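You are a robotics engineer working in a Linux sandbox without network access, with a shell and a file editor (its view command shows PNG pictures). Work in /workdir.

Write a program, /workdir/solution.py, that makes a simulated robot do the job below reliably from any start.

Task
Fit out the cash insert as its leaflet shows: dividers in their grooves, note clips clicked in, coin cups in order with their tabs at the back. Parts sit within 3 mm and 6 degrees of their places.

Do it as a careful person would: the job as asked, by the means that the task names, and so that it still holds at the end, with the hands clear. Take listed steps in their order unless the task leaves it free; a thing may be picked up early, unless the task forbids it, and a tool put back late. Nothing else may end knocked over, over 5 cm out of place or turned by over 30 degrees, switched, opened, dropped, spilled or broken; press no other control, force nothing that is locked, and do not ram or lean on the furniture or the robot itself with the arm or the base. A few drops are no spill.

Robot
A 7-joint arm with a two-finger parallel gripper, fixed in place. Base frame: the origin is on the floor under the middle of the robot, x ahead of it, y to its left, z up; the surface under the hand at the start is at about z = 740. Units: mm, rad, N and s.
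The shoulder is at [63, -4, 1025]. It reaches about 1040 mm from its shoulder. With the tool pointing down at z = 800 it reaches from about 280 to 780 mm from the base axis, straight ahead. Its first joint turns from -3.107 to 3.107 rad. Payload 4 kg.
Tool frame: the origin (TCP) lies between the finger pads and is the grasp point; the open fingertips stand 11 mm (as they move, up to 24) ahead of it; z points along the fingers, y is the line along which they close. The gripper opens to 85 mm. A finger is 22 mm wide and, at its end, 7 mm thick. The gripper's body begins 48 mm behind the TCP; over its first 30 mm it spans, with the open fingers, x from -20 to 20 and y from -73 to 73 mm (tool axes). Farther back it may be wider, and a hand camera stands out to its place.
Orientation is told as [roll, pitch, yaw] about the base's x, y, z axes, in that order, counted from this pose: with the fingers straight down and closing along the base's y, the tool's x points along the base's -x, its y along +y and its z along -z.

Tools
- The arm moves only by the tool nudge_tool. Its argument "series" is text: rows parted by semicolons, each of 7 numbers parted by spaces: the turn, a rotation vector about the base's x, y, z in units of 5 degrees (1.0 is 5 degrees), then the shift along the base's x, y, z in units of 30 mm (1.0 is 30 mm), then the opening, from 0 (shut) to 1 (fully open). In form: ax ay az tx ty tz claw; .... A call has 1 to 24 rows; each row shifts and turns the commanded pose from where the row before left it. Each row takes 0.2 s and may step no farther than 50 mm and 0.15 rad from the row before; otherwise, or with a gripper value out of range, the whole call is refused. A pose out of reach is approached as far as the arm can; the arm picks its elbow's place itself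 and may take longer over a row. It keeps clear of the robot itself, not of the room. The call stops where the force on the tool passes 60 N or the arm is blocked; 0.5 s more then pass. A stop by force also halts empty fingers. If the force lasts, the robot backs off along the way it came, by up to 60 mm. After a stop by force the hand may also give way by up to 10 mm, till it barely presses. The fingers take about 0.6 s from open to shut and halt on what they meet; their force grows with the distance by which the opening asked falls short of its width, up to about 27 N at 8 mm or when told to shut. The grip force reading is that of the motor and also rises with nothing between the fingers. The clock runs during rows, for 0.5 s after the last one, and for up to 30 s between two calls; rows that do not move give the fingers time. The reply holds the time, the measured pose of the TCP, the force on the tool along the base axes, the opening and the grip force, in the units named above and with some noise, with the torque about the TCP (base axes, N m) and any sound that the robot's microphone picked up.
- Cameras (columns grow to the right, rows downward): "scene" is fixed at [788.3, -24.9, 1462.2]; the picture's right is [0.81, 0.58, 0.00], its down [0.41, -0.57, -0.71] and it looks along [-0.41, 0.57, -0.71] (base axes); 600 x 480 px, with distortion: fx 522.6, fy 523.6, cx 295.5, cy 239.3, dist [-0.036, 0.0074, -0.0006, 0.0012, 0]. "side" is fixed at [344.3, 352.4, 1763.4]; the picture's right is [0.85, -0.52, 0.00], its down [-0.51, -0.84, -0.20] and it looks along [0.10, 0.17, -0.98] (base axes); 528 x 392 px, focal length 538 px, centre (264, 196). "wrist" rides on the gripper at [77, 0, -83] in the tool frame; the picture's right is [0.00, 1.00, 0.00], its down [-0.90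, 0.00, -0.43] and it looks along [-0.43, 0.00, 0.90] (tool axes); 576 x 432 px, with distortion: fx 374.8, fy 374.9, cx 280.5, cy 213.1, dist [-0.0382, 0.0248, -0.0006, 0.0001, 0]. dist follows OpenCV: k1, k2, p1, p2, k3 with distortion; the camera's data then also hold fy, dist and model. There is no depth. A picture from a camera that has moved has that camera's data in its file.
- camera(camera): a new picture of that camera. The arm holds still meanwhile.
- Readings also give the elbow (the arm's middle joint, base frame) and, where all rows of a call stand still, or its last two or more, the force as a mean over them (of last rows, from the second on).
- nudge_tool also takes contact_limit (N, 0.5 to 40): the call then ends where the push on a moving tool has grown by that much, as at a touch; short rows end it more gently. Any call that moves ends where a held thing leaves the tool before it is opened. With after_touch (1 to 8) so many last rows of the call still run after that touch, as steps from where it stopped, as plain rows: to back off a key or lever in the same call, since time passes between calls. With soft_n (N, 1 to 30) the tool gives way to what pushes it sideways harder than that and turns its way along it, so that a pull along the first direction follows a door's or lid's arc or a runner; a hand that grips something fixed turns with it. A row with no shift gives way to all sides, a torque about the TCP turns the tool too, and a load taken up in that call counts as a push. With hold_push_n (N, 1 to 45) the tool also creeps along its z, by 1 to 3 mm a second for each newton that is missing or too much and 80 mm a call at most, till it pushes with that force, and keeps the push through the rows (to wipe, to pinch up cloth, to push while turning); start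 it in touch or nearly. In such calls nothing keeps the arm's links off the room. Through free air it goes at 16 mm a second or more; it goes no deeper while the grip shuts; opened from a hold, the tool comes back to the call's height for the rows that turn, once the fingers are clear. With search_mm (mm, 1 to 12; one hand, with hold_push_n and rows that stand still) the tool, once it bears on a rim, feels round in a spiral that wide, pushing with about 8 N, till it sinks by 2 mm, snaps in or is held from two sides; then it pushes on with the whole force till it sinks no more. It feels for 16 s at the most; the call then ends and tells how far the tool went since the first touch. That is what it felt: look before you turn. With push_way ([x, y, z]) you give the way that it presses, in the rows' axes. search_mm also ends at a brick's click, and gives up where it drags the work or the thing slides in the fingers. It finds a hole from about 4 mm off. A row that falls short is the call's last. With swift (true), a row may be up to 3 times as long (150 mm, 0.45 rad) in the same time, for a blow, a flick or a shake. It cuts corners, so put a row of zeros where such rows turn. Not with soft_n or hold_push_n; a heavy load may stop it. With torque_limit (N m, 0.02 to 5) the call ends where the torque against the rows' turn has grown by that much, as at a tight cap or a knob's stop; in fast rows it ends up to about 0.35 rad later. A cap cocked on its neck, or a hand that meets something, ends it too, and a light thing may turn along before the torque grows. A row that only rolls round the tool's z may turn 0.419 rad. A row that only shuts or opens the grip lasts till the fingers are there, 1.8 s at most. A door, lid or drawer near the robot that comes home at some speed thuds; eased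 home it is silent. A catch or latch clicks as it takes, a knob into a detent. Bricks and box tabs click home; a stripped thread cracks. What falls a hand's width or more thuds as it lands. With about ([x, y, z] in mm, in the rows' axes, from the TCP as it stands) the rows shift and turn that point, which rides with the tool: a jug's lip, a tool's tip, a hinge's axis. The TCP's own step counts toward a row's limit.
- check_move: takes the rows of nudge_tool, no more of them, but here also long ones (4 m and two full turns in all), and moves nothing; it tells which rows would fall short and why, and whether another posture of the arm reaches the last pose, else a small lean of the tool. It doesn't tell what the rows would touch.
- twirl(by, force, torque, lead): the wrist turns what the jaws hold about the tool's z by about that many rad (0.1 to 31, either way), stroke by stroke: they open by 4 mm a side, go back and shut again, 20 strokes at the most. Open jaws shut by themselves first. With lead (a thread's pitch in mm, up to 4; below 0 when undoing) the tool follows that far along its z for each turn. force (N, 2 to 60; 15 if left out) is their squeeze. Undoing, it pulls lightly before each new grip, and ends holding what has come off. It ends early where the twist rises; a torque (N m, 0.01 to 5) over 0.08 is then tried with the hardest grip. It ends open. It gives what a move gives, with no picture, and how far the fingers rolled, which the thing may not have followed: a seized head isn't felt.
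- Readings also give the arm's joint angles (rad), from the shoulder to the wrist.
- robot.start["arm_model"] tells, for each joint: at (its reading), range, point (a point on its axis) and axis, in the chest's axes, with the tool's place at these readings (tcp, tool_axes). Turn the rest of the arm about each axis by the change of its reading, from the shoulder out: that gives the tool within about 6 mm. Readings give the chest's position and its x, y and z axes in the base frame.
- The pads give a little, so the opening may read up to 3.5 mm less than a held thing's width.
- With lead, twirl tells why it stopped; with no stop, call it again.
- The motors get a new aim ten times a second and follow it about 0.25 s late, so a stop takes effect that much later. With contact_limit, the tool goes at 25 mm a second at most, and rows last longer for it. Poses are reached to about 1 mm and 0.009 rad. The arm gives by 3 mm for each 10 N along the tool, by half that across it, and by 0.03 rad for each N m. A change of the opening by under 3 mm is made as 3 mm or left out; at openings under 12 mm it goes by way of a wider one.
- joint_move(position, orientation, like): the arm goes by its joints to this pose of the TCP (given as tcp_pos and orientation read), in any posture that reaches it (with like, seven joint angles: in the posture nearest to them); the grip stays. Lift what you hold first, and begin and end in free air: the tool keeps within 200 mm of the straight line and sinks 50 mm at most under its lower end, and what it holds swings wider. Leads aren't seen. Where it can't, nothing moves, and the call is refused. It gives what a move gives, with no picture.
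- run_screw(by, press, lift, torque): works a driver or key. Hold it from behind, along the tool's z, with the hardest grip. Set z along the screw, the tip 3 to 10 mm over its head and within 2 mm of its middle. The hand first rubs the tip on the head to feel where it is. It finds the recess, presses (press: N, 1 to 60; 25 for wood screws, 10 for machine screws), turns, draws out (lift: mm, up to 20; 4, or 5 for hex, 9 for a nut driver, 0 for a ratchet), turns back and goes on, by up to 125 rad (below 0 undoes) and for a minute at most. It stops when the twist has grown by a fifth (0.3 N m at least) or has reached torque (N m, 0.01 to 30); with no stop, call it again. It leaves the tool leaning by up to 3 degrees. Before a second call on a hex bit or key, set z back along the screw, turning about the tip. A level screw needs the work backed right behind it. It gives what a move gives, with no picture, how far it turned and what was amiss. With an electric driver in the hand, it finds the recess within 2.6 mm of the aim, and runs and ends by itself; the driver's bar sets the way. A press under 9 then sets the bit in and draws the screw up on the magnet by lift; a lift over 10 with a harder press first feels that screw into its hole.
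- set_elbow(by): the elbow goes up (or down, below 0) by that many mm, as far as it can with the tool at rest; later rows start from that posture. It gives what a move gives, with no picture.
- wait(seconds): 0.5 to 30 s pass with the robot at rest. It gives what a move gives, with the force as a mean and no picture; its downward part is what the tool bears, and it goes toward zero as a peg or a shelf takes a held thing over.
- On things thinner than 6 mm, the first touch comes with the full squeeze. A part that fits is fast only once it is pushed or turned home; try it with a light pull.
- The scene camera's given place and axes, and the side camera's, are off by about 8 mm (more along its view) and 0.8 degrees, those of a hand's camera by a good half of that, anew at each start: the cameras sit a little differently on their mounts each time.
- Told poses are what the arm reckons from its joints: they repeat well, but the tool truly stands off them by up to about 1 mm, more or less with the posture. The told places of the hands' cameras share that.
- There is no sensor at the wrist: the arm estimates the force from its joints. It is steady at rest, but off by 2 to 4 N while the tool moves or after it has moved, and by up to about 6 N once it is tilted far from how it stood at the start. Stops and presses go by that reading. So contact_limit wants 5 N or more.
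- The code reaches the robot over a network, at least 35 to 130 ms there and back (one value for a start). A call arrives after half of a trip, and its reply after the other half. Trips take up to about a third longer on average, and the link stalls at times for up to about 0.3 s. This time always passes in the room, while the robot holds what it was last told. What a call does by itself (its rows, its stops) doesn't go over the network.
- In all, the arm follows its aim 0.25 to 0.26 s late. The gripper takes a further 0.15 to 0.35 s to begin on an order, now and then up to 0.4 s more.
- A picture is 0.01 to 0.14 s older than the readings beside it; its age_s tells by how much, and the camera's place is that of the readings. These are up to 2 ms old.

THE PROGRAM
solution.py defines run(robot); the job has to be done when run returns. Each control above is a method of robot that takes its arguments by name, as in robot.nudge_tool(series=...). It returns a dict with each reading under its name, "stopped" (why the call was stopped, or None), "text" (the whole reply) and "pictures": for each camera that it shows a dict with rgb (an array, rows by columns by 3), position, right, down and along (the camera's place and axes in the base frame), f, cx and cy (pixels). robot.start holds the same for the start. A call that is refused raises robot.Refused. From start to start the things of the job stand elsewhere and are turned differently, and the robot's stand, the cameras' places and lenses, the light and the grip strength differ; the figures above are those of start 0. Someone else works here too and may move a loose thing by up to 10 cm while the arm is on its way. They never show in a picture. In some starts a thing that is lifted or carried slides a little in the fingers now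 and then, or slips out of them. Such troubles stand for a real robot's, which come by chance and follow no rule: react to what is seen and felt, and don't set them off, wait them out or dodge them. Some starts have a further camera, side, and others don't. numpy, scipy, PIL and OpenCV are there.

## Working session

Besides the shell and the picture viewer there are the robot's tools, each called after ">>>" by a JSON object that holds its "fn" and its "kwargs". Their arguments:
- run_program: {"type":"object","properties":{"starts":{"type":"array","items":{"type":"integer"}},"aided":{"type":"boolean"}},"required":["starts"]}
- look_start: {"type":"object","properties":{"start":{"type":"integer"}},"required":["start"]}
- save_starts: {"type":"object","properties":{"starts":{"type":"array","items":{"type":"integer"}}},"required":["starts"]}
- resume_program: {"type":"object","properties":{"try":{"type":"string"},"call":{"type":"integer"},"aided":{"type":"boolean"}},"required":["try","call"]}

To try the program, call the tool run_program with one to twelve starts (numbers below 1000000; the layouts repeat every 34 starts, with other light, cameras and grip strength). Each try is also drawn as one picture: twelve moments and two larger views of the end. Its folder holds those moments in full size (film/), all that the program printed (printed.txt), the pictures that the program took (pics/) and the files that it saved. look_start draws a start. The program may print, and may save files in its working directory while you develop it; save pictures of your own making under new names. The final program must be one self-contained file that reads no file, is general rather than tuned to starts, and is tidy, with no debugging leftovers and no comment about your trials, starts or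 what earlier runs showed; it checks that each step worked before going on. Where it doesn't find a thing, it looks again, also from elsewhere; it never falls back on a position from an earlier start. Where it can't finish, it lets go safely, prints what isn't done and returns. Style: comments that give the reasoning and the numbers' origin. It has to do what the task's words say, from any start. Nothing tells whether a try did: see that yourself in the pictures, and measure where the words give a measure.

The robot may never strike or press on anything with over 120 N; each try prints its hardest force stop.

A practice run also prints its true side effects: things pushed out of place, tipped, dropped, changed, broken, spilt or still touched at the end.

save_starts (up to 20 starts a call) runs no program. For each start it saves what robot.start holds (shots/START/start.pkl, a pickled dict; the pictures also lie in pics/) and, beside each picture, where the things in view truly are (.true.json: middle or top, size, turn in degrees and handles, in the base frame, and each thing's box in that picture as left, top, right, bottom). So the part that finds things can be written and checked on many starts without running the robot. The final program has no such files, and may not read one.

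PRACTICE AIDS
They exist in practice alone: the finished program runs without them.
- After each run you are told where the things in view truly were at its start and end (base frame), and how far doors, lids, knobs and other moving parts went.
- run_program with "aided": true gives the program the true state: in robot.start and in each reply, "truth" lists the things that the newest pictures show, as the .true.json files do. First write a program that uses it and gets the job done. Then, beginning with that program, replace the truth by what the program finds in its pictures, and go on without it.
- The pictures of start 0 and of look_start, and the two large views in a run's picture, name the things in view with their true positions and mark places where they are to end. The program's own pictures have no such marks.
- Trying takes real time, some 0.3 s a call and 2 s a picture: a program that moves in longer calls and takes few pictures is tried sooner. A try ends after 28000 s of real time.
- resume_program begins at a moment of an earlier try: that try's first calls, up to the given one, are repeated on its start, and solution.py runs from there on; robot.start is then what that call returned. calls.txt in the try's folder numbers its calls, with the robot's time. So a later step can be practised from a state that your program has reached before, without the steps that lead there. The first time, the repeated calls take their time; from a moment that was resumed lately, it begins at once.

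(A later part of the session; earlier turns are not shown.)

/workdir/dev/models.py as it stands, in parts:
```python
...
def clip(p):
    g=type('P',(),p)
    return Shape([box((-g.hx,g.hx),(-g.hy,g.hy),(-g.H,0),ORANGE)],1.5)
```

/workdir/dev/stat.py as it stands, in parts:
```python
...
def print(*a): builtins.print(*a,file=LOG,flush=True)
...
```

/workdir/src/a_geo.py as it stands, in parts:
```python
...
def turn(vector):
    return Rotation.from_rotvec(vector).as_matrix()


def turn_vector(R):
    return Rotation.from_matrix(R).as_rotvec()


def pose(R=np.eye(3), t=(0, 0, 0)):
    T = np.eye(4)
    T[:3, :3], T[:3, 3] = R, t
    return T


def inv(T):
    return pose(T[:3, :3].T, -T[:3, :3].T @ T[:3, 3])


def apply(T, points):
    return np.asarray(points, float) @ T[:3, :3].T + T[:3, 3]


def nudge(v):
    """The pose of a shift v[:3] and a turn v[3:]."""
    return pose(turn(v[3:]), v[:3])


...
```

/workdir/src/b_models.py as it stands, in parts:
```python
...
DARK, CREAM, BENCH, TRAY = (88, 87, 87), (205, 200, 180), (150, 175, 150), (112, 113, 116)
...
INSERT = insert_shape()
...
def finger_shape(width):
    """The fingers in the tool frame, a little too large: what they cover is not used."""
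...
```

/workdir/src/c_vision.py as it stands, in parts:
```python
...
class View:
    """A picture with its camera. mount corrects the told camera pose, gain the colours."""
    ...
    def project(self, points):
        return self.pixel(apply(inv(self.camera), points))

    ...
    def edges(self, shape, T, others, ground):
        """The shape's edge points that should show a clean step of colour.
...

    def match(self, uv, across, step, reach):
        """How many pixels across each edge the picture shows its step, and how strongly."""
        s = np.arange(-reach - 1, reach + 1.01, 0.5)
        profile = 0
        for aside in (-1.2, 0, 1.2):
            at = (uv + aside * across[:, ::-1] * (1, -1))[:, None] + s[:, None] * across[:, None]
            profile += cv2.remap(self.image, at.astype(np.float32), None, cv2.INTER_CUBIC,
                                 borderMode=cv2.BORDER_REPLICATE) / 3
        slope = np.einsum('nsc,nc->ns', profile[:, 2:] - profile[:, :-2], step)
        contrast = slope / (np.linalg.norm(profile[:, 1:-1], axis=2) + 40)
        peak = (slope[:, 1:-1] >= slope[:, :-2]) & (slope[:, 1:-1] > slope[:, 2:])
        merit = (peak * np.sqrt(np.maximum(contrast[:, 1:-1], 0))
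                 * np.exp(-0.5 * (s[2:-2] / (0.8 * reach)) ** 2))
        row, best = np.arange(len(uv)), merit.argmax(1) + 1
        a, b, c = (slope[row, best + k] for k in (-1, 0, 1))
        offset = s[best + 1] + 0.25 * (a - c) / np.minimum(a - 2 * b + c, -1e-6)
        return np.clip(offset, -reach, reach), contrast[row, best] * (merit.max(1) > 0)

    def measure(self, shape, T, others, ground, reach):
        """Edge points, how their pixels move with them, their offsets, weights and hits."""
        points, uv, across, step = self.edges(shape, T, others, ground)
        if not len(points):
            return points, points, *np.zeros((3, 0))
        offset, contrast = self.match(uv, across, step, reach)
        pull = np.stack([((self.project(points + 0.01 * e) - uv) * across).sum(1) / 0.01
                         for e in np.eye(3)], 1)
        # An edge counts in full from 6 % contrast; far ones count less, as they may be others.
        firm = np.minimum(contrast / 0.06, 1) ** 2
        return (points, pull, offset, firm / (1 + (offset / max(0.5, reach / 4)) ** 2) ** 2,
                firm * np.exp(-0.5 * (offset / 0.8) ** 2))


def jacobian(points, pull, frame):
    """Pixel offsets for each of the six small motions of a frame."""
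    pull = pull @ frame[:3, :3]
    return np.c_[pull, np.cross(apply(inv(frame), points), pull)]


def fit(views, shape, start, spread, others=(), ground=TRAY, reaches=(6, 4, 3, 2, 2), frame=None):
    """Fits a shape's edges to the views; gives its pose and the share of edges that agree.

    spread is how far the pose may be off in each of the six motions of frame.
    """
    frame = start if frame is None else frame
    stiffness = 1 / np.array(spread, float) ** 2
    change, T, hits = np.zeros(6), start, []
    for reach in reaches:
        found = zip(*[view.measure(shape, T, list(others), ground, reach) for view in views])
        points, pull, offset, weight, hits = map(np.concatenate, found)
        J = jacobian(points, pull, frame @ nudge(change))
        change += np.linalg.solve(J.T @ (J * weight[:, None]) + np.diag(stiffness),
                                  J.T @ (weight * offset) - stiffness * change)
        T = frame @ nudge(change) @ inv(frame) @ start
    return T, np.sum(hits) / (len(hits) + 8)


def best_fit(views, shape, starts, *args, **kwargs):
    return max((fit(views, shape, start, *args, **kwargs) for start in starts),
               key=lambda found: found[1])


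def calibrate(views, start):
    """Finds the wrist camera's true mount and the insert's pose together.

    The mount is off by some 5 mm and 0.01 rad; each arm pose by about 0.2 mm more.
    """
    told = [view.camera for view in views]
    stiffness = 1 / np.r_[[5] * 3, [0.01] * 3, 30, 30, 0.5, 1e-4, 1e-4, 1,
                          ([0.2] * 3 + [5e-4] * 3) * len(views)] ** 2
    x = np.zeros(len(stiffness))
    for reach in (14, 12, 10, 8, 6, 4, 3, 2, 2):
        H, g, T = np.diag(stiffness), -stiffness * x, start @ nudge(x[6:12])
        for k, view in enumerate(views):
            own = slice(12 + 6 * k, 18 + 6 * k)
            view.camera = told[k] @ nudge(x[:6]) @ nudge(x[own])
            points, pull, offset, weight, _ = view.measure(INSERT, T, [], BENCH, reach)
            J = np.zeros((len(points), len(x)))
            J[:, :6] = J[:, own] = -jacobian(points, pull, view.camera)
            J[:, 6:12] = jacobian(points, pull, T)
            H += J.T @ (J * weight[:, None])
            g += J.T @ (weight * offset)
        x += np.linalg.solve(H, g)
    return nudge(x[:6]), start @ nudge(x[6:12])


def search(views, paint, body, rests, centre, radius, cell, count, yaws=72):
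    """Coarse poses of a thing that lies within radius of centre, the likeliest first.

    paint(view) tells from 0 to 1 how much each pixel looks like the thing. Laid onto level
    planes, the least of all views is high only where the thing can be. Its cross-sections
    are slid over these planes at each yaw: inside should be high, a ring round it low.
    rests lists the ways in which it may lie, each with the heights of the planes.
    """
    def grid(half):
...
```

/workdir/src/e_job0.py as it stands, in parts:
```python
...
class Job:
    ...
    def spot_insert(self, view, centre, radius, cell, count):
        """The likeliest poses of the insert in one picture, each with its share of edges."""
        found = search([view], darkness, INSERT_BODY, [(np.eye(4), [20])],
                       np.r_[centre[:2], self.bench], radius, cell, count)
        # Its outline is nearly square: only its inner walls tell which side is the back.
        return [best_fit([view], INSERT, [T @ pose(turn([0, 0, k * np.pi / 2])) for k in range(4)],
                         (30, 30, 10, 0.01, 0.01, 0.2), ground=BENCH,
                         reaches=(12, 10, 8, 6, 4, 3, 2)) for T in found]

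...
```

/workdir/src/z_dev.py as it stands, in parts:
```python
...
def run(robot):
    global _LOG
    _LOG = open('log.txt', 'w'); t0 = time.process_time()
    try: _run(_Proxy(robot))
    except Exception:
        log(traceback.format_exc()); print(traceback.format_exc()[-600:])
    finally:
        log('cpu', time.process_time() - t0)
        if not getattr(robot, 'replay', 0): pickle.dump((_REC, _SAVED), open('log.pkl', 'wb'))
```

>>> {"fn": "run_program", "kwargs": {"starts": [2,4,6,11,16,20,22,26,28,32], "aided": true}}

```text
start 2: the program ran to its end; ended at 47 s after 21 calls; force stops 0; side effects: none; picture: runs/011_start2/film.png
truly, at the start (base frame, mm): spare cash insert middle [402.0, 460.0, 760.0], turned -44.0 degrees; note divider middle [604.0, 363.0, 769.0], turned -41.0 degrees; note divider middle [640.0, 332.0, 769.0], turned -41.0 degrees; note divider middle [676.0, 300.0, 769.0], turned -41.0 degrees; coin cup middle [115.0, 586.0, 769.0], turned -45.0 degrees; coin cup middle [258.0, 732.0, 769.0], turned -45.0 degrees; coin cup middle [245.0, 604.0, 769.0], turned -45.0 degrees; coin cup middle [172.0, 530.0, 769.0], turned -45.0 degrees; coin cup middle [188.0, 661.0, 769.0], turned -45.0 degrees; note clip middle [498.0, 262.0, 770.0], turned -42.0 degrees; note clip middle [528.0, 236.0, 770.0], turned -41.0 degrees; note clip middle [558.0, 209.0, 770.0], turned -41.0 degrees; note clip middle [588.0, 183.0, 770.0], turned -41.0 degrees; drawer lock key middle [414.0, -240.0, 828.0], turned to 0.0 degrees (shut 0.0, open 90.0); coin middle [502.0, -264.0, 821.0], turned 81.0 degrees; minus key middle [628.0, -290.0, 927.0], slid to -0.0 (shut 0.0, open 3.0)
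truly, at the end (base frame, mm): spare cash insert middle [402.0, 460.0, 760.0], turned -44.0 degrees; note divider middle [604.0, 363.0, 769.0], turned -41.0 degrees; note divider middle [640.0, 332.0, 769.0], turned -41.0 degrees; note divider middle [676.0, 300.0, 769.0], turned -41.0 degrees; coin cup middle [115.0, 586.0, 769.0], turned -45.0 degrees; coin cup middle [258.0, 732.0, 769.0], turned -45.0 degrees; coin cup middle [245.0, 604.0, 769.0], turned -45.0 degrees; coin cup middle [172.0, 530.0, 769.0], turned -45.0 degrees; coin cup middle [188.0, 661.0, 769.0], turned -45.0 degrees; note clip middle [498.0, 262.0, 770.0], turned -42.0 degrees; note clip middle [528.0, 236.0, 770.0], turned -41.0 degrees; note clip middle [558.0, 209.0, 770.0], turned -41.0 degrees; note clip middle [588.0, 183.0, 770.0], turned -41.0 degrees; narrow parts tray middle [217.0, 633.0, 746.0], turned -45.0 degrees; orange t-shirt middle [84.0, 851.0, 766.0], its own corners (two of the hem, then the upper outer ends) [[77.0, 869.0, 741.0], [60.0, 803.0, 741.0], [49.0, 762.0, 745.0], [88.0, 949.0, 741.0]], the middle of its top edge [3.0, 769.0, 741.0], 24% lying open
truly, parts that move: drawer lock key turns from 0 (shut) to 90 (open) degrees: 0 at the start, 0 to 0 on the way, 0 at the end; minus key slides from 0 (shut) to 3 (open) mm: -0 at the start, -0 to -0 on the way, -0 at the end

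start 4: the program ran to its end; ended at 63 s after 26 calls; force stops 0; side effects: none; picture: runs/011_start4/film.png
truly, at the start (base frame, mm): spare cash insert middle [415.0, 404.0, 760.0], turned -46.0 degrees; note divider middle [629.0, 333.0, 769.0], turned -39.0 degrees; note divider middle [667.0, 303.0, 769.0], turned -39.0 degrees; note divider middle [704.0, 273.0, 769.0], turned -39.0 degrees; coin cup middle [134.0, 562.0, 769.0], turned -49.0 degrees; coin cup middle [287.0, 696.0, 769.0], turned -49.0 degrees; coin cup middle [265.0, 570.0, 769.0], turned -49.0 degrees; coin cup middle [186.0, 502.0, 769.0], turned -49.0 degrees; coin cup middle [212.0, 631.0, 769.0], turned -49.0 degrees; note clip middle [529.0, 227.0, 770.0], turned -39.0 degrees; note clip middle [560.0, 202.0, 770.0], turned -39.0 degrees; note clip middle [591.0, 177.0, 770.0], turned -39.0 degrees; note clip middle [622.0, 152.0, 770.0], turned -39.0 degrees; narrow parts tray middle [238.0, 600.0, 746.0], turned -49.0 degrees
truly, at the end (base frame, mm): spare cash insert middle [415.0, 404.0, 760.0], turned -46.0 degrees; note divider middle [629.0, 333.0, 769.0], turned -39.0 degrees; note divider middle [667.0, 303.0, 769.0], turned -39.0 degrees; note divider middle [704.0, 273.0, 769.0], turned -39.0 degrees; coin cup middle [134.0, 562.0, 769.0], turned -49.0 degrees; coin cup middle [287.0, 696.0, 769.0], turned -49.0 degrees; coin cup middle [265.0, 570.0, 769.0], turned -49.0 degrees; coin cup middle [186.0, 502.0, 769.0], turned -49.0 degrees; coin cup middle [212.0, 631.0, 769.0], turned -49.0 degrees; note clip middle [529.0, 227.0, 770.0], turned -39.0 degrees; note clip middle [560.0, 202.0, 770.0], turned -39.0 degrees; note clip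 middle [591.0, 177.0, 770.0], turned -39.0 degrees; note clip middle [622.0, 152.0, 770.0], turned -39.0 degrees; drawer lock key middle [449.0, -275.0, 828.0], turned to 0.0 degrees (shut 0.0, open 90.0); coin middle [537.0, -300.0, 821.0], turned 81.0 degrees; coin middle [482.0, -319.0, 821.0], turned -58.0 degrees
truly, parts that move: drawer lock key turns from 0 (shut) to 90 (open) degrees: 0 at the start, 0 to 0 on the way, 0 at the end
Traceback (most recent call last):
  File "solution.py", line 630, in run
    try: _run(_Proxy(robot))
         ~~~~^^^^^^^^^^^^^^^
  File "solution.py", line 598, in run
    Job(robot).work()
    ~~~~~~~~~~~~~~~^^
  File "solution.py", line 589, in work
    self.find_insert()
    ~~~~~~~~~~~~~~~~^^
  File "solution.py", line 586, in find_insert
    raise Unfinished('the insert was not found')
<run_path>.Unfinished: the insert was not found

start 6: the program ran to its end; ended at 27 s after 14 calls; force stops 0; side effects: none; picture: runs/011_start6/film.png
truly, at the start (base frame, mm): spare cash insert middle [393.0, 473.0, 760.0], turned -43.0 degrees; note divider middle [585.0, 351.0, 769.0], turned -40.0 degrees; note divider middle [622.0, 320.0, 769.0], turned -40.0 degrees; note divider middle [659.0, 289.0, 769.0], turned -40.0 degrees; coin cup middle [89.0, 600.0, 769.0], turned -49.0 degrees; coin cup middle [243.0, 734.0, 769.0], turned -49.0 degrees; coin cup middle [220.0, 608.0, 769.0], turned -49.0 degrees; coin cup middle [141.0, 540.0, 769.0], turned -49.0 degrees; coin cup middle [167.0, 668.0, 769.0], turned -49.0 degrees; note clip middle [483.0, 247.0, 770.0], turned -40.0 degrees; note clip middle [513.0, 221.0, 770.0], turned -40.0 degrees; note clip middle [544.0, 195.0, 770.0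], turned -40.0 degrees; note clip middle [575.0, 170.0, 770.0], turned -40.0 degrees; narrow parts tray middle [193.0, 638.0, 746.0], turned -49.0 degrees
truly, at the end (base frame, mm): spare cash insert middle [393.0, 473.0, 760.0], turned -43.0 degrees; note divider middle [585.0, 351.0, 769.0], turned -40.0 degrees; note divider middle [622.0, 320.0, 769.0], turned -40.0 degrees; note divider middle [659.0, 289.0, 769.0], turned -40.0 degrees; coin cup middle [89.0, 600.0, 769.0], turned -49.0 degrees; coin cup middle [243.0, 734.0, 769.0], turned -49.0 degrees; coin cup middle [220.0, 608.0, 769.0], turned -49.0 degrees; coin cup middle [141.0, 540.0, 769.0], turned -49.0 degrees; coin cup middle [167.0, 668.0, 769.0], turned -49.0 degrees; note clip middle [483.0, 247.0, 770.0], turned -40.0 degrees; note clip middle [513.0, 221.0, 770.0], turned -40.0 degrees; note clip middle [544.0, 195.0, 770.0], turned -40.0 degrees; note clip middle [575.0, 170.0, 770.0], turned -40.0 degrees; narrow parts tray middle [193.0, 638.0, 746.0], turned -49.0 degrees; orange t-shirt middle [84.0, 851.0, 766.0], its own corners (two of the hem, then the upper outer ends) [[77.0, 869.0, 741.0], [60.0, 803.0, 741.0], [49.0, 762.0, 745.0], [88.0, 949.0, 741.0]], the middle of its top edge [3.0, 769.0, 741.0], 24% lying open

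start 11: the program ran to its end; ended at 28 s after 14 calls; force stops 0; side effects: none; picture: runs/011_start11/film.png
truly, at the start (base frame, mm): spare cash insert middle [315.0, 452.0, 760.0], turned -45.0 degrees; note divider middle [524.0, 353.0, 769.0], turned -46.0 degrees; note divider middle [557.0, 318.0, 769.0], turned -46.0 degrees; note divider middle [590.0, 283.0, 769.0], turned -46.0 degrees; coin cup middle [29.0, 623.0, 769.0], turned -55.0 degrees; coin cup middle [196.0, 740.0, 769.0], turned -55.0 degrees; coin cup middle [160.0, 617.0, 769.0], turned -55.0 degrees; coin cup middle [75.0, 558.0, 769.0], turned -55.0 degrees; coin cup middle [114.0, 683.0, 769.0], turned -55.0 degrees; note clip middle [410.0, 262.0, 770.0], turned -47.0 degrees; note clip middle [438.0, 232.0, 770.0], turned -46.0 degrees; note clip middle [465.0, 203.0, 770.0], turned -46.0 degrees; note clip middle [493.0, 174.0, 770.0], turned -46.0 degrees; narrow parts tray middle [137.0, 650.0, 746.0], turned -55.0 degrees
truly, at the end (base frame, mm): spare cash insert middle [315.0, 452.0, 760.0], turned -45.0 degrees; note divider middle [524.0, 353.0, 769.0], turned -46.0 degrees; note divider middle [557.0, 318.0, 769.0], turned -46.0 degrees; note divider middle [590.0, 283.0, 769.0], turned -46.0 degrees; coin cup middle [29.0, 623.0, 769.0], turned -55.0 degrees; coin cup middle [196.0, 740.0, 769.0], turned -55.0 degrees; coin cup middle [160.0, 617.0, 769.0], turned -55.0 degrees; coin cup middle [75.0, 558.0, 769.0], turned -55.0 degrees; coin cup middle [114.0, 683.0, 769.0], turned -55.0 degrees; note clip middle [410.0, 262.0, 770.0], turned -47.0 degrees; note clip middle [438.0, 232.0, 770.0], turned -46.0 degrees; note clip middle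 [465.0, 203.0, 770.0], turned -46.0 degrees; note clip middle [493.0, 174.0, 770.0], turned -46.0 degrees; narrow parts tray middle [137.0, 650.0, 746.0], turned -55.0 degrees; orange t-shirt middle [13.0, 851.0, 766.0], its own corners (two of the hem, then the upper outer ends) [[6.0, 869.0, 741.0], [-11.0, 803.0, 741.0], [-21.0, 762.0, 745.0], [18.0, 949.0, 741.0]], the middle of its top edge [-68.0, 769.0, 741.0], 24% lying open

start 16: the program ran to its end; ended at 28 s after 14 calls; force stops 0; side effects: none; picture: runs/011_start16/film.png
truly, at the start (base frame, mm): spare cash insert middle [484.0, 402.0, 760.0], turned -144.0 degrees; note divider middle [672.0, 291.0, 769.0], turned -43.0 degrees; note divider middle [707.0, 258.0, 769.0], turned -43.0 degrees; note divider middle [742.0, 225.0, 769.0], turned -43.0 degrees; coin cup middle [190.0, 541.0, 769.0], turned -46.0 degrees; coin cup middle [337.0, 682.0, 769.0], turned -46.0 degrees; coin cup middle [321.0, 555.0, 769.0], turned -46.0 degrees; coin cup middle [246.0, 483.0, 769.0], turned -46.0 degrees; coin cup middle [265.0, 613.0, 769.0], turned -46.0 degrees; note clip middle [564.0, 192.0, 770.0], turned -43.0 degrees; note clip middle [594.0, 165.0, 770.0], turned -43.0 degrees; note clip middle [623.0, 138.0, 770.0], turned -43.0 degrees; note clip middle [652.0, 110.0, 770.0], turned -43.0 degrees; narrow parts tray middle [653.0, 199.0, 759.0], turned -43.0 degrees
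truly, at the end (base frame, mm): spare cash insert middle [484.0, 402.0, 760.0], turned -144.0 degrees; note divider middle [672.0, 291.0, 769.0], turned -43.0 degrees; note divider middle [707.0, 258.0, 769.0], turned -43.0 degrees; note divider middle [742.0, 225.0, 769.0], turned -43.0 degrees; coin cup middle [190.0, 541.0, 769.0], turned -46.0 degrees; coin cup middle [337.0, 682.0, 769.0], turned -46.0 degrees; coin cup middle [321.0, 555.0, 769.0], turned -46.0 degrees; coin cup middle [246.0, 483.0, 769.0], turned -46.0 degrees; coin cup middle [265.0, 613.0, 769.0], turned -46.0 degrees; note clip middle [564.0, 192.0, 770.0], turned -43.0 degrees; note clip middle [594.0, 165.0, 770.0], turned -43.0 degrees; note clip middle [623.0, 138.0, 770.0], turned -43.0 degrees; note clip middle [652.0, 110.0, 770.0], turned -43.0 degrees; narrow parts tray middle [293.0, 584.0, 746.0], turned -46.0 degrees; orange t-shirt middle [154.0, 780.0, 766.0], its own corners (two of the hem, then the upper outer ends) [[147.0, 798.0, 741.0], [130.0, 733.0, 741.0], [120.0, 692.0, 745.0], [159.0, 878.0, 741.0]], the middle of its top edge [74.0, 698.0, 741.0], 24% lying open

start 20: the program ran to its end; ended at 28 s after 14 calls; force stops 0; side effects: none; picture: runs/011_start20/film.png
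truly, at the start (base frame, mm): spare cash insert middle [295.0, 364.0, 760.0], turned -52.0 degrees; note divider middle [540.0, 298.0, 769.0], turned -36.0 degrees; note divider middle [578.0, 269.0, 769.0], turned -36.0 degrees; note divider middle [617.0, 241.0, 769.0], turned -36.0 degrees; coin cup middle [23.0, 525.0, 769.0], turned -42.0 degrees; coin cup middle [159.0, 677.0, 769.0], turned -42.0 degrees; coin cup middle [152.0, 549.0, 769.0], turned -42.0 degrees; coin cup middle [83.0, 471.0, 769.0], turned -42.0 degrees; coin cup middle [92.0, 602.0, 769.0], turned -42.0 degrees; note clip middle [444.0, 188.0, 770.0], turned -36.0 degrees; note clip middle [476.0, 164.0, 770.0], turned -36.0 degrees; note clip middle [508.0, 140.0, 770.0], turned -36.0 degrees; note clip middle [540.0, 117.0, 770.0], turned -36.0 degrees; narrow parts tray middle [531.0, 205.0, 759.0], turned -36.0 degrees
truly, at the end (base frame, mm): spare cash insert middle [295.0, 364.0, 760.0], turned -52.0 degrees; note divider middle [540.0, 298.0, 769.0], turned -36.0 degrees; note divider middle [578.0, 269.0, 769.0], turned -36.0 degrees; note divider middle [617.0, 241.0, 769.0], turned -36.0 degrees; coin cup middle [23.0, 525.0, 769.0], turned -42.0 degrees; coin cup middle [159.0, 677.0, 769.0], turned -42.0 degrees; coin cup middle [152.0, 549.0, 769.0], turned -42.0 degrees; coin cup middle [83.0, 471.0, 769.0], turned -42.0 degrees; coin cup middle [92.0, 602.0, 769.0], turned -42.0 degrees; note clip middle [444.0, 188.0, 770.0], turned -36.0 degrees; note clip middle [476.0, 164.0, 770.0], turned -36.0 degrees; note clip middle [508.0, 140.0, 770.0], turned -36.0 degrees; note clip middle [540.0, 117.0, 770.0], turned -36.0 degrees; narrow parts tray middle [122.0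, 576.0, 746.0], turned -42.0 degrees; orange t-shirt middle [13.0, 780.0, 766.0], its own corners (two of the hem, then the upper outer ends) [[6.0, 798.0, 741.0], [-11.0, 733.0, 741.0], [-21.0, 692.0, 745.0], [18.0, 878.0, 741.0]], the middle of its top edge [-68.0, 698.0, 741.0], 24% lying open

start 22: the program ran to its end; ended at 50 s after 24 calls; force stops 0; side effects: none; picture: runs/011_start22/film.png
truly, at the start (base frame, mm): spare cash insert middle [414.0, 353.0, 760.0], turned 53.0 degrees; note divider middle [608.0, 235.0, 769.0], turned -41.0 degrees; note divider middle [644.0, 204.0, 769.0], turned -41.0 degrees; note divider middle [680.0, 172.0, 769.0], turned -41.0 degrees; coin cup middle [91.0, 441.0, 769.0], turned -44.0 degrees; coin cup middle [233.0, 587.0, 769.0], turned -44.0 degrees; coin cup middle [221.0, 460.0, 769.0], turned -44.0 degrees; coin cup middle [148.0, 385.0, 769.0], turned -44.0 degrees; coin cup middle [163.0, 516.0, 769.0], turned -44.0 degrees; note clip middle [504.0, 133.0, 770.0], turned -41.0 degrees; note clip middle [534.0, 107.0, 770.0], turned -41.0 degrees; note clip middle [564.0, 81.0, 770.0], turned -41.0 degrees; note clip middle [594.0, 54.0, 770.0], turned -41.0 degrees; narrow parts tray middle [592.0, 143.0, 759.0], turned -41.0 degrees; narrow parts tray middle [192.0, 488.0, 746.0], turned -44.0 degrees
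truly, at the end (base frame, mm): spare cash insert middle [414.0, 353.0, 760.0], turned 53.0 degrees; note divider middle [608.0, 235.0, 769.0], turned -41.0 degrees; note divider middle [644.0, 204.0, 769.0], turned -41.0 degrees; note divider middle [680.0, 172.0, 769.0], turned -41.0 degrees; coin cup middle [91.0, 441.0, 769.0], turned -44.0 degrees; coin cup middle [233.0, 587.0, 769.0], turned -44.0 degrees; coin cup middle [221.0, 460.0, 769.0], turned -44.0 degrees; coin cup middle [148.0, 385.0, 769.0], turned -44.0 degrees; coin cup middle [163.0, 516.0, 769.0], turned -44.0 degrees; note clip middle [504.0, 133.0, 770.0], turned -41.0 degrees; note clip middle [534.0, 107.0, 770.0], turned -41.0 degrees; note clip middle [564.0, 81.0, 770.0], turned -41.0 degrees; note clip middle [594.0, 54.0, 770.0], turned -41.0 degrees; narrow parts tray middle [192.0, 488.0, 746.0], turned -44.0 degrees; orange t-shirt middle [84.0, 709.0, 766.0], its own corners (two of the hem, then the upper outer ends) [[77.0, 727.0, 741.0], [60.0, 662.0, 741.0], [49.0, 621.0, 745.0], [89.0, 808.0, 741.0]], the middle of its top edge [3.0, 628.0, 741.0], 24% lying open
truly, parts that move: cash drawer slides from 0 (shut) to 270 (open) mm: 108 at the start, 108 to 108 on the way, 108 at the end; drawer lock key turns from 0 (shut) to 90 (open) degrees: 0 at the start, 0 to 0 on the way, 0 at the end

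start 26: the program ran to its end; ended at 28 s after 14 calls; force stops 0; side effects: none; picture: runs/011_start26/film.png
truly, at the start (base frame, mm): spare cash insert middle [305.0, 376.0, 760.0], turned -125.0 degrees; note divider middle [535.0, 300.0, 769.0], turned -48.0 degrees; note divider middle [567.0, 265.0, 769.0], turned -48.0 degrees; note divider middle [599.0, 230.0, 769.0], turned -48.0 degrees; coin cup middle [33.0, 561.0, 769.0], turned -52.0 degrees; coin cup middle [194.0, 687.0, 769.0], turned -52.0 degrees; coin cup middle [165.0, 562.0, 769.0], turned -52.0 degrees; coin cup middle [83.0, 498.0, 769.0], turned -52.0 degrees; coin cup middle [115.0, 625.0, 769.0], turned -52.0 degrees; note clip middle [419.0, 211.0, 770.0], turned -48.0 degrees; note clip middle [446.0, 182.0, 770.0], turned -48.0 degrees; note clip middle [473.0, 152.0, 770.0], turned -48.0 degrees; note clip middle [500.0, 123.0, 770.0], turned -48.0 degrees; narrow parts tray middle [140.0, 593.0, 746.0], turned -52.0 degrees; cash insert leaflet middle [463.0, 689.0, 873.0], turned -45.0 degrees; narrow parts tray middle [508.0, 211.0, 759.0], turned -48.0 degrees
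truly, at the end (base frame, mm): spare cash insert middle [305.0, 376.0, 760.0], turned -125.0 degrees; note divider middle [535.0, 300.0, 769.0], turned -48.0 degrees; note divider middle [567.0, 265.0, 769.0], turned -48.0 degrees; note divider middle [599.0, 230.0, 769.0], turned -48.0 degrees; coin cup middle [33.0, 561.0, 769.0], turned -52.0 degrees; coin cup middle [194.0, 687.0, 769.0], turned -52.0 degrees; coin cup middle [165.0, 562.0, 769.0], turned -52.0 degrees; coin cup middle [83.0, 498.0, 769.0], turned -52.0 degrees; coin cup middle [115.0, 625.0, 769.0], turned -52.0 degrees; note clip middle [419.0, 211.0, 770.0], turned -48.0 degrees; note clip middle [446.0, 182.0, 770.0], turned -48.0 degrees; note clip middle [473.0, 152.0, 770.0], turned -48.0 degrees; note clip middle [500.0, 123.0, 770.0], turned -48.0 degrees; narrow parts tray middle [140.0, 593.0, 746.0], turned -52.0 degrees; orange t-shirt middle [13.0, 780.0, 766.0], its own corners (two of the hem, then the upper outer ends) [[6.0, 798.0, 741.0], [-11.0, 733.0, 741.0], [-21.0, 692.0, 745.0], [18.0, 878.0, 741.0]], the middle of its top edge [-68.0, 698.0, 741.0], 24% lying open

start 28: the program ran to its end; ended at 83 s after 34 calls; force stops 0; side effects: none; picture: runs/011_start28/film.png
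truly, at the start (base frame, mm): spare cash insert middle [467.0, 537.0, 760.0], turned -50.0 degrees; note divider middle [648.0, 382.0, 769.0], turned -51.0 degrees; note divider middle [679.0, 345.0, 769.0], turned -51.0 degrees; note divider middle [709.0, 308.0, 769.0], turned -51.0 degrees; coin cup middle [113.0, 631.0, 769.0], turned -46.0 degrees; coin cup middle [260.0, 772.0, 769.0], turned -46.0 degrees; coin cup middle [243.0, 646.0, 769.0], turned -46.0 degrees; coin cup middle [168.0, 574.0, 769.0], turned -46.0 degrees; coin cup middle [188.0, 703.0, 769.0], turned -46.0 degrees; note clip middle [528.0, 299.0, 770.0], turned -51.0 degrees; note clip middle [554.0, 268.0, 770.0], turned -51.0 degrees; note clip middle [579.0, 237.0, 770.0], turned -51.0 degrees; note clip middle [604.0, 206.0, 770.0], turned -51.0 degrees; narrow parts tray middle [215.0, 674.0, 746.0], turned -46.0 degrees
truly, at the end (base frame, mm): spare cash insert middle [467.0, 537.0, 760.0], turned -50.0 degrees; note divider middle [648.0, 382.0, 769.0], turned -51.0 degrees; note divider middle [679.0, 345.0, 769.0], turned -51.0 degrees; note divider middle [709.0, 308.0, 769.0], turned -51.0 degrees; coin cup middle [113.0, 631.0, 769.0], turned -46.0 degrees; coin cup middle [260.0, 772.0, 769.0], turned -46.0 degrees; coin cup middle [243.0, 646.0, 769.0], turned -46.0 degrees; coin cup middle [168.0, 574.0, 769.0], turned -46.0 degrees; coin cup middle [188.0, 703.0, 769.0], turned -46.0 degrees; note clip middle [528.0, 299.0, 770.0], turned -51.0 degrees; note clip middle [554.0, 268.0, 770.0], turned -51.0 degrees; note clip middle [579.0, 237.0, 770.0], turned -51.0 degrees; note clip middle [604.0, 206.0, 770.0], turned -51.0 degrees; cash insert leaflet middle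 [664.0, 722.0, 873.0], turned -41.0 degrees; narrow parts tray middle [617.0, 294.0, 759.0], turned -51.0 degrees; narrow parts tray middle [215.0, 674.0, 746.0], turned -46.0 degrees
truly, parts that move: number 0 key slides from 0 (shut) to 3 (open) mm: -0 at the start, -0 to -0 on the way, -0 at the end; double zero key slides from 0 (shut) to 3 (open) mm: -0 at the start, -0 to -0 on the way, -0 at the end; number 3 key slides from 0 (shut) to 3 (open) mm: -0 at the start, -0 to -0 on the way, -0 at the end
Traceback (most recent call last):
  File "solution.py", line 630, in run
    try: _run(_Proxy(robot))
         ~~~~^^^^^^^^^^^^^^^
  File "solution.py", line 598, in run
    Job(robot).work()
    ~~~~~~~~~~~~~~~^^
  File "solution.py", line 589, in work
    self.find_insert()
    ~~~~~~~~~~~~~~~~^^
  File "solution.py", line 586, in find_insert
    raise Unfinished('the insert was not found')
<run_path>.Unfinished: the insert was not found

start 32: the program ran to its end; ended at 27 s after 14 calls; force stops 0; side effects: none; picture: runs/011_start32/film.png
truly, at the start (base frame, mm): spare cash insert middle [350.0, 346.0, 760.0], turned -50.0 degrees; note divider middle [568.0, 275.0, 769.0], turned -44.0 degrees; note divider middle [602.0, 242.0, 769.0], turned -44.0 degrees; note divider middle [637.0, 208.0, 769.0], turned -44.0 degrees; coin cup middle [61.0, 504.0, 769.0], turned -42.0 degrees; coin cup middle [198.0, 656.0, 769.0], turned -42.0 degrees; coin cup middle [190.0, 528.0, 769.0], turned -42.0 degrees; coin cup middle [121.0, 451.0, 769.0], turned -42.0 degrees; coin cup middle [131.0, 582.0, 769.0], turned -42.0 degrees; note clip middle [458.0, 179.0, 770.0], turned -44.0 degrees; note clip middle [487.0, 151.0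, 770.0], turned -44.0 degrees; note clip middle [515.0, 123.0, 770.0], turned -44.0 degrees; note clip middle [544.0, 96.0, 770.0], turned -44.0 degrees; narrow parts tray middle [161.0, 555.0, 746.0], turned -42.0 degrees; cash insert leaflet middle [571.0, 589.0, 873.0], turned -52.0 degrees
truly, at the end (base frame, mm): spare cash insert middle [350.0, 346.0, 760.0], turned -50.0 degrees; note divider middle [568.0, 275.0, 769.0], turned -44.0 degrees; note divider middle [602.0, 242.0, 769.0], turned -44.0 degrees; note divider middle [637.0, 208.0, 769.0], turned -44.0 degrees; coin cup middle [61.0, 504.0, 769.0], turned -42.0 degrees; coin cup middle [198.0, 656.0, 769.0], turned -42.0 degrees; coin cup middle [190.0, 528.0, 769.0], turned -42.0 degrees; coin cup middle [121.0, 451.0, 769.0], turned -42.0 degrees; coin cup middle [131.0, 582.0, 769.0], turned -42.0 degrees; note clip middle [458.0, 179.0, 770.0], turned -44.0 degrees; note clip middle [487.0, 151.0, 770.0], turned -44.0 degrees; note clip middle [515.0, 123.0, 770.0], turned -44.0 degrees; note clip middle [544.0, 96.0, 770.0], turned -44.0 degrees; narrow parts tray middle [161.0, 555.0, 746.0], turned -42.0 degrees; orange t-shirt middle [48.0, 745.0, 766.0], its own corners (two of the hem, then the upper outer ends) [[41.0, 763.0, 741.0], [24.0, 697.0, 741.0], [14.0, 656.0, 745.0], [53.0, 843.0, 741.0]], the middle of its top edge [-32.0, 663.0, 741.0], 24% lying open
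```

```bash
cd /workdir; for s in 2 4 6 11 16 20 22 26 28 32; do echo S$s; grep -E "^(spot|calib|rail|fell|joint|   REF)" runs/011_start$s/log.txt | sed 's/np.float64//g; s/, dtype=float32//g; s/array//g' | cut -c1-200 | head -6; done; head -5 runs/011_start2/log.txt
```

```text
S2
spot [402.35 455.55 735.68] [('[396.5 463.7 739.8] [ -0.3   0.2 -43.5]', (0.62)), ('[248.  534.9 739.8] [  0.1  -0.1 -14.8]', (0.09))]
calib [-1.63 -3.38 -1.94] [-0.3   0.62 -0.3 ] [398.2 461.6 741.6] [ -0.   -0.  -43.2] [0.84 0.83 0.14]
spot [423.38 440.01 707.14] [('[397.5 463.4 737.9] [ -0.9  -0.6 -43.6]', (0.57)), ('[157.6 526.4 736.1] [  0.   -0.  179.1]', (0.11))]
calib [ 1.69 -0.13  0.  ] [0.04 0.58 0.37] [401.9 460.3 740. ] [ -0.    0.  -43.8] [0.86 0.85 0.79]
rail [([70.94, 69.22, 66.74]), ([69.38, 67.46, 65.14]), ([73.16, 71.04, 67.95])]
S4
spot [419.46 382.94 735.72] [('[424.3 405.9 735.4] [ -0.3  -0.2 -45.8]', (0.57)), ('[193.5 496.8 738.1] [  0.1   0.1 -70. ]', (0.14))]
calib [-0.57  1.78 -4.08] [ 0.26 -0.11  0.48] [420.4 403.9 739. ] [  0.   -0.  -46.3] [0.86 0.58 0.49]
spot [823.7   47.33 737.51] [('[639.6 321.7 731.7] [  0.   -0.1 162.2]', (0.25)), ('[634.3 259.9 722.2] [   0.     0.1 -103.8]', (0.12))]
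spot [431.6  418.56 732.15] [('[421.  405.9 737.3] [ -0.3  -0.1 -47.6]', (0.35)), ('[127.8 424.7 727.2] [  0.1   0.  -48.8]', (0.25))]
spot [343.54 429.51   0.  ] [('[420.6 403.4 735.6] [ -0.2  -0.1 -45.8]', (0.89)), ('[ 42.1 372.2 738.5] [ 0.   0.  60.1]', (0.07))]
calib [-1.51  1.18 -4.64] [ 0.08  0.01 -0.37] [420.  404.2 739.8] [ -0.   -0.  -45.4] [0.88 0.59 0.48]
S6
spot [400.72 475.83 740.29] [('[399.5 473.1 730.6] [  0.1  -0.4 -42.8]', (0.89)), ('[259.9 571.6 738.8] [  0.4  -0.5 -29.9]', (0.11))]
calib [ -3.5    1.02 -10.39] [-0.25  0.01 -0.93] [395.3 471.8 740.5] [ -0.   -0.  -41.8] [0.91 0.68 0.91]
rail [([68.92, 69.03, 67.71]), ([61.92, 62.01, 60.51]), ([62.58, 62.39, 60.99])]
S11
spot [323.58 450.16 731.14] [('[311.8 447.2 738.1] [  1.3   0.3 -44.8]', (0.51)), ('[244.7 544.8 741. ] [  -0.4   -0.3 -149.7]', (0.1))]
calib [ 0.02 -4.65  6.87] [ 0.33  0.38 -0.27] [314.8 451.5 740. ] [  0.    0.  -44.6] [0.86 0.79 0.71]
rail [([90.89, 89.49, 87.8 ]), ([71.63, 71.26, 68.42]), ([67.8 , 66.82, 64.88])]
S16
spot [483.11 396.41 750.45] [('[481.6 405.6 739.5] [   0.2   -0.4 -143.9]', (0.93)), ('[217.3 522.3 738. ] [-0.   0.  85.2]', (0.11))]
calib [ 4.01  4.89 -0.16] [ 0.47 -0.02  0.21] [483.5 402.2 739.8] [  -0.    -0.  -144.2] [0.93 0.89 0.88]
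rail [([85.79, 84.93, 84.61]), ([79.53, 78.41, 77.71]), ([82.74, 81.54, 81.35])]
S20
spot [292.41 368.25 747.91] [('[296.5 363.9 741.2] [  0.   -0.1 -51.3]', (0.92)), ('[198.9 472.  741.6] [  1.8  -0.3 -45.2]', (0.14))]
calib [-1.45  0.38  1.2 ] [-0.08  0.04  0.23] [295.2 363.7 739.9] [ -0.   -0.  -51.6] [0.92 0.87 0.91]
rail [([87.5 , 90.44, 89.36]), ([71.58, 74.01, 72.17]), ([60.5 , 62.38, 61.19])]
S22
spot [419.63 366.66 726.02] [('[116.3 473.2 731.9] [ -0.  -0. 176.]', (0.14)), ('[415.5 359.4 741.9] [-0.4 -2.3 51.9]', (0.56))]
calib [3.07 1.23 5.52] [-0.26 -0.28  0.08] [413.9 354.6 740.2] [-0.  -0.  52.3] [0.86 0.75 0.48]
spot [202.56 411.85 728.48] [('[386.4 112.  751. ] [  -0.1   -0.  -117.8]', (0.1)), ('[-100.3  276.7  733.9] [ 0.  -0.  14.9]', (0.1))]
spot [ 506.92 -229.3   724.89] [('[521.8  69.7 739.9] [  0.   -0.  -90.6]', (0.07)), ('[ 551.3 -507.   737.7] [ -0.   -0.5 -75.3]', (0.12))]
spot [440.24 329.67   0.  ] [('[415.7 357.1 746.3] [-0.2 -0.1 52.5]', (0.94)), ('[142.3 447.1 743.5] [   0.2   -0.  -103.8]', (0.11))]
calib [2.81 1.49 5.87] [-0.23 -0.22 -0.06] [414.  354.4 740. ] [-0.  -0.  52.5] [0.89 0.84 0.56]
S26
spot [308.15 384.18 741.69] [('[310.5 375.6 737.3] [   0.2    0.4 -124.4]', (0.95)), ('[200.2 479.9 738.5] [ 0.3 -0.2 41.1]', (0.15))]
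calib [-0.77 -1.23 -1.43] [-0.39 -0.36  0.8 ] [306.5 377.4 738.8] [  -0.     0.  -125.3] [0.94 0.84 0.62]
rail [([125.73, 120.74, 118.1 ]), ([100.22,  95.33,  92.81]), ([107.11, 102.67, 100.75])]
S28
spot [482.84 532.67 730.9 ] [('[474.6 545.8 739.7] [  1.3   0.6 -50.1]', (0.45)), ('[186.1 620.8 747.9] [ 0.1 -0.1  8.8]', (0.12))]
calib [-2.95  5.86  1.25] [ 0.17  0.33 -0.67] [469.  540.1 739.8] [  0.   -0.  -49.7] [0.46 0.44 0.38]
spot [483.83 547.42 729.65] [('[474.9 545.5 739.2] [  1.7   0.3 -50.2]', (0.45)), ('[184.1 625.8 740.2] [  0.1  -0.  -79.4]', (0.13))]
calib [-3.39  6.82  1.3 ] [ 0.3   0.36 -0.91] [469.1 540.  739.8] [  0.   -0.  -49.4] [0.45 0.44 0.38]
spot [730.71  46.63 752.57] [('[572.3 345.6 737.5] [ 0.1  0.  78.6]', (0.08)), ('[ 579.3 -252.1  741.6] [  0.   -0.  109.5]', (0.09))]
spot [ 43.78 548.25   0.  ] [('[175.4 701.1 746.8] [   0.2    0.8 -135.4]', (0.16)), ('[318.  321.4 732.2] [  0.   -0.1 158.3]', (0.13))]
S32
spot [364.32 337.11 710.08] [('[351.8 349.2 736.5] [  2.7   1.1 -50. ]', (0.46)), ('[140.7 439.8 747. ] [ -0.2  -0.  -75.1]', (0.12))]
calib [-2.25  2.4   2.61] [0.06 0.31 0.23] [349.2 345.8 740. ] [ -0.    0.  -50.4] [0.89 0.86 0.86]
rail [([73.06, 73.46, 72.83]), ([68.24, 68.58, 68.41]), ([69.1 , 69.26, 68.46])]
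   #1 t15 [382.0, 430.1, 1082.5] F [0.0, -0.1, -1.1] w 85.3 0.0 {'position': [382.6944345286716, 429.8859860361596, 1082.1733979823641], 'orientation': [0.0, 0.4400000000000004, -2.2243297117940486], 'like': [np.float64(0.9172629417957445), 0.4, 0, 1.3, 0, 1.1, 0]}  
   #2 t16 [383.4, 430.0, 1081.3] F [-0.4, -0.2, -1.0] w 85.3 0.1   
   #3 pic
spot [402.35 455.55 735.68] [('[396.5 463.7 739.8] [ -0.3   0.2 -43.5]', np.float64(0.62)), ('[248.  534.9 739.8] [  0.1  -0.1 -14.8]', np.float64(0.09))]
   #4 t20 [378.6, 491.8, 952.9] F [-0.5, -1.0, -0.9] w 85.3 0.2   
```

```bash
cd /workdir; python3 - <<'E'
s=open('src/c_vision.py').read()
a=s.index("    def match(self"); b=s.index("def best_fit")
s=s[:a]+'''    def measure(self, shape, T, others, ground, reach):
        """Looks reach pixels to either side of each edge point for steps of its colour.

        Gives the points, how their pixels move with them, and for every half pixel across
        the edge how firmly a step lies there (0 to 1) and where exactly.
        """
        points, uv, across, step = self.edges(shape, T, others, ground)
        s = np.arange(-reach - 1.5, reach + 1.6, 0.5)
        if not len(points):
            return points, points, *np.zeros((2, 0, len(s) - 6))
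        profile = 0
        for aside in (-1.2, 0, 1.2):
            at = (uv + aside * across[:, ::-1] * (1, -1))[:, None] + s[:, None] * across[:, None]
            profile += cv2.remap(self.image, at.astype(np.float32), None, cv2.INTER_CUBIC,
                                 borderMode=cv2.BORDER_REPLICATE) / 3
        slope = np.einsum('nsc,nc->ns', profile[:, 2:] - profile[:, :-2], step)
        a, b, c = slope[:, 1:-3], slope[:, 2:-2], slope[:, 3:-1]
        # Grain makes steps of some 2 % of the brightness; one of 4 % counts half.
        contrast = np.maximum(b, 0) / (np.linalg.norm(profile[:, 3:-3], axis=2) + 40)
        firm = ((b >= a) & (b > c)) * contrast ** 2 / (contrast ** 2 + 0.04 ** 2)
        where = s[3:-3] + np.clip(0.25 * (a - c) / np.minimum(a - 2 * b + c, -1e-6), -0.25, 0.25)
        pull = np.stack([((self.project(points + 0.01 * e) - uv) * across).sum(1) / 0.01
                         for e in np.eye(3)], 1)
        return points, pull, firm, where


def jacobian(points, pull, frame):
    """Pixel offsets for each of the six small motions of a frame."""
    pull = pull @ frame[:3, :3]
    return np.c_[pull, np.cross(apply(inv(frame), points), pull)]


TRIALS = np.random.default_rng(0).normal(size=(3000, 6)) * np.linspace(0, 1, 3000)[:, None] ** 0.3


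def pair(J, firm, where, reach, stiffness, change=0.0):
    """Picks the step in the picture that belongs to each edge point; gives offsets and weights.

    Walls have edges side by side, so the nearest step is often the wrong one. Instead, many
    small motions of the whole shape are tried, and the one that meets the most steps decides.
    """
    blur = max(0.8, reach / 7)
    row, expected = np.arange(len(J)), np.zeros(len(J))
    if reach > 2 and len(J):
        s = np.arange(firm.shape[1]) / 2
        support = np.minimum(firm @ np.exp(-0.5 * ((s - s[:, None]) / blur) ** 2), 1)
        likely = np.linalg.inv(J.T @ J / len(J) / (reach / 3) ** 2 + np.diag(stiffness))
        motions = TRIALS @ np.linalg.cholesky(likely).T
        columns = np.clip(np.rint(2 * (motions @ J.T + reach)), 0, len(s) - 1).astype(int)
        votes = support[row, columns].sum(1) - 0.5 * (change + motions) ** 2 @ stiffness
        expected = J @ motions[votes.argmax()]
    weight = firm / (1 + ((where - expected[:, None]) / (1.5 * blur)) ** 2) ** 2
    best = weight.argmax(1)
    return where[row, best], weight[row, best]


def fit(views, shape, start, spread, others=(), ground=TRAY, reaches=(8, 4, 2, 2), frame=None):
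    """Fits a shape's edges to the views; gives its pose and the share of edges that agree.

    spread is how far the pose may be off in each of the six motions of frame.
    """
    frame = start if frame is None else frame
    stiffness = 1 / np.array(spread, float) ** 2
    change, T, weight = np.zeros(6), start, []
    for reach in reaches:
        found = zip(*[view.measure(shape, T, list(others), ground, reach) for view in views])
        points, pull, firm, where = map(np.concatenate, found)
        J = jacobian(points, pull, frame @ nudge(change))
        offset, weight = pair(J, firm, where, reach, stiffness, change)
        change += np.linalg.solve(J.T @ (J * weight[:, None]) + np.diag(stiffness),
                                  J.T @ (weight * offset) - stiffness * change)
        T = frame @ nudge(change) @ inv(frame) @ start
    return T, np.sum(weight) / (len(weight) + 8)


'''+s[b:]
a=s.index("    for reach in (14, 12, 10"); b=s.index("def search")
s=s[:a]+'''    loose = 1 / np.array([8, 8, 8, 0.01, 0.01, 0.02]) ** 2
    for reach in (20, 12, 6, 4, 2, 2):
        H, g, T = np.diag(stiffness), -stiffness * x, start @ nudge(x[6:12])
        for k, view in enumerate(views):
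            own = slice(12 + 6 * k, 18 + 6 * k)
            view.camera = told[k] @ nudge(x[:6]) @ nudge(x[own])
            points, pull, firm, where = view.measure(INSERT, T, [], BENCH, reach)
            J = np.zeros((len(points), len(x)))
            J[:, :6] = J[:, own] = -jacobian(points, pull, view.camera)
            J[:, 6:12] = jacobian(points, pull, T)
            offset, weight = pair(J[:, 6:12], firm, where, reach, loose)
            H += J.T @ (J * weight[:, None])
            g += J.T @ (weight * offset)
        x += np.linalg.solve(H, g)
    return nudge(x[:6]), start @ nudge(x[6:12])


'''+s[b:]
open('src/c_vision.py','w').write(s)
s=open('src/e_job0.py').read()
s=s.replace("reaches=(12, 10, 8, 6, 4, 3, 2)","reaches=(14, 8, 4, 2, 2)")
open('src/e_job0.py','w').write(s)
E
cat > tmp/lib.py <<'E'
import sys,pickle,json,time,os,glob
for f in ['a_geo','b_models','c_vision','d_arm',os.environ.get('JOB','e_job')]: exec(compile(open(f'src/{f}.py').read(),f,'exec'))
np.set_printoptions(suppress=True,linewidth=220,precision=2,legacy='1.25')
NAMES=('spare cash insert','note divider','note clip','coin cup')
def log(*a): print(*a)
def save(**k): pass
def show(T): return '%s %s' % (T[:3, 3].round(1), Rotation.from_matrix(T[:3, :3]).as_euler('xyz', degrees=True).round(1))
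def tool_of(r): return pose(Rotation.from_euler('xyz',r['orientation']).as_matrix()@np.diag([-1.,1,-1]),r['tcp_pos'])
def load(run,raw=False):
    rec,sv=pickle.load(open(f'runs/{run}/log.pkl','rb')); V={}; now=rec[0][2]
    for n,(name,k,out) in enumerate(rec):
        if name=='camera' and 'wrist' in out['pictures']:
            a=() if raw or 'mount' not in sv else (sv['mount'],sv['gain'])
            v=View(out['pictures']['wrist'],*a,fingers=[(finger_shape(now['grip_width']),tool_of(now))])
            v.tool=tool_of(now); v.w=now['grip_width']; v.truth=[t for t in out.get('truth',[]) if t['name'] in NAMES]; V[n]=v
        elif name!='camera' and out: now=out
    return V,sv,rec
def sheet(ims,cols,out):
    ims=list(ims)
    while len(ims)%cols: ims.append(np.zeros_like(ims[0]))
    cv2.imwrite(out,np.vstack([np.hstack(ims[i:i+cols]) for i in range(0,len(ims),cols)]))
def overlay(v,items,others=(),scale=2,ground=TRAY,gamma=0.8):
    im=(255*np.clip(cv2.resize(v.image,None,fx=scale,fy=scale,interpolation=cv2.INTER_CUBIC)/255.,0,1)**gamma).astype(np.uint8)[...,::-1].copy()
    for shape,T in items:
        P,pull,firm,where=v.measure(shape,T,list(others),ground,2)
        if not len(P): continue
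        o,w=pair(np.zeros((len(P),6)),firm,where,2,np.ones(6))
        for p,x in zip(v.project(P),w):
            c=(0,255,0) if x>0.5 else (0,200,255) if x>0.2 else (0,0,255)
            cv2.circle(im,tuple(np.round(((p+0.5)*scale-0.5)*16).astype(int)),16,c,-1,cv2.LINE_AA,4)
    return im
E
cat > tmp/tc.py <<'E'
exec(open('tmp/lib.py').read())
for s in (2,4,6,11,16,20,22,26,28,32):
    V,sv,rec=load(f'011_start{s}',True); V=list(V.values())[:3]
    j=Job.__new__(Job); j.bench=740.
    tr=V[0].truth[0]; t0=time.time()
    f=j.spot_insert(V[0],np.array(tr['centre'])+20,300,5,2); T,sh=max(f,key=lambda x:x[1])
    T = pose(turn([0, 0, np.arctan2(T[1, 0], T[0, 0])]), np.r_[T[:2, 3], 740])
    m,T=calibrate(V,T)
    print(s,np.array([x[1] for x in f]),m[:3,3],np.degrees(turn_vector(m[:3,:3])),T[:3,3]-tr['centre'],'%.1f'%(np.degrees(np.arctan2(T[1,0],T[0,0]))-tr['yaw']),np.array([fit([v],INSERT,T,[1e-4]*6,ground=BENCH,reaches=[2])[1] for v in V]),'%.1f'%(time.time()-t0))
E
JOB=e_job0 python3 tmp/tc.py
```

```text
Traceback (most recent call last):
  File "/workdir/tmp/tc.py", line 3, in <module>
    V,sv,rec=load(f'011_start{s}',True); V=list(V.values())[:3]
             ~~~~^^^^^^^^^^^^^^^^^^^^^^
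  File "<string>", line 10, in load
FileNotFoundError: [Errno 2] No such file or directory: 'runs/011_start2/log.pkl'
```

```bash
cd /workdir; ls runs/011_start2 runs/011_start2/pics | head -50; cat runs/011_start2/pics/*003_wrist.json | head -c 600; sed -i "s/if not getattr(robot, 'replay', 0): pickle/if type(robot).__name__ != 'Replay': pickle/" src/z_dev.py
```

```text
runs/011_start2:
calls.txt
film
film.png
log.txt
pics
printed.txt
solution.py

runs/011_start2/pics:
000_scene.json
000_scene.png
000_side.json
000_side.png
000_wrist.json
000_wrist.png
004_wrist.json
004_wrist.png
007_wrist.json
007_wrist.png
009_wrist.json
009_wrist.png
012_wrist.json
012_wrist.png
014_wrist.json
014_wrist.png
017_wrist.json
017_wrist.png
019_wrist.json
019_wrist.png
022_wrist.json
022_wrist.png
024_wrist.json
024_wrist.png
026_wrist.json
026_wrist.pngcat: 'runs/011_start2/pics/*003_wrist.json': No such file or directory
```

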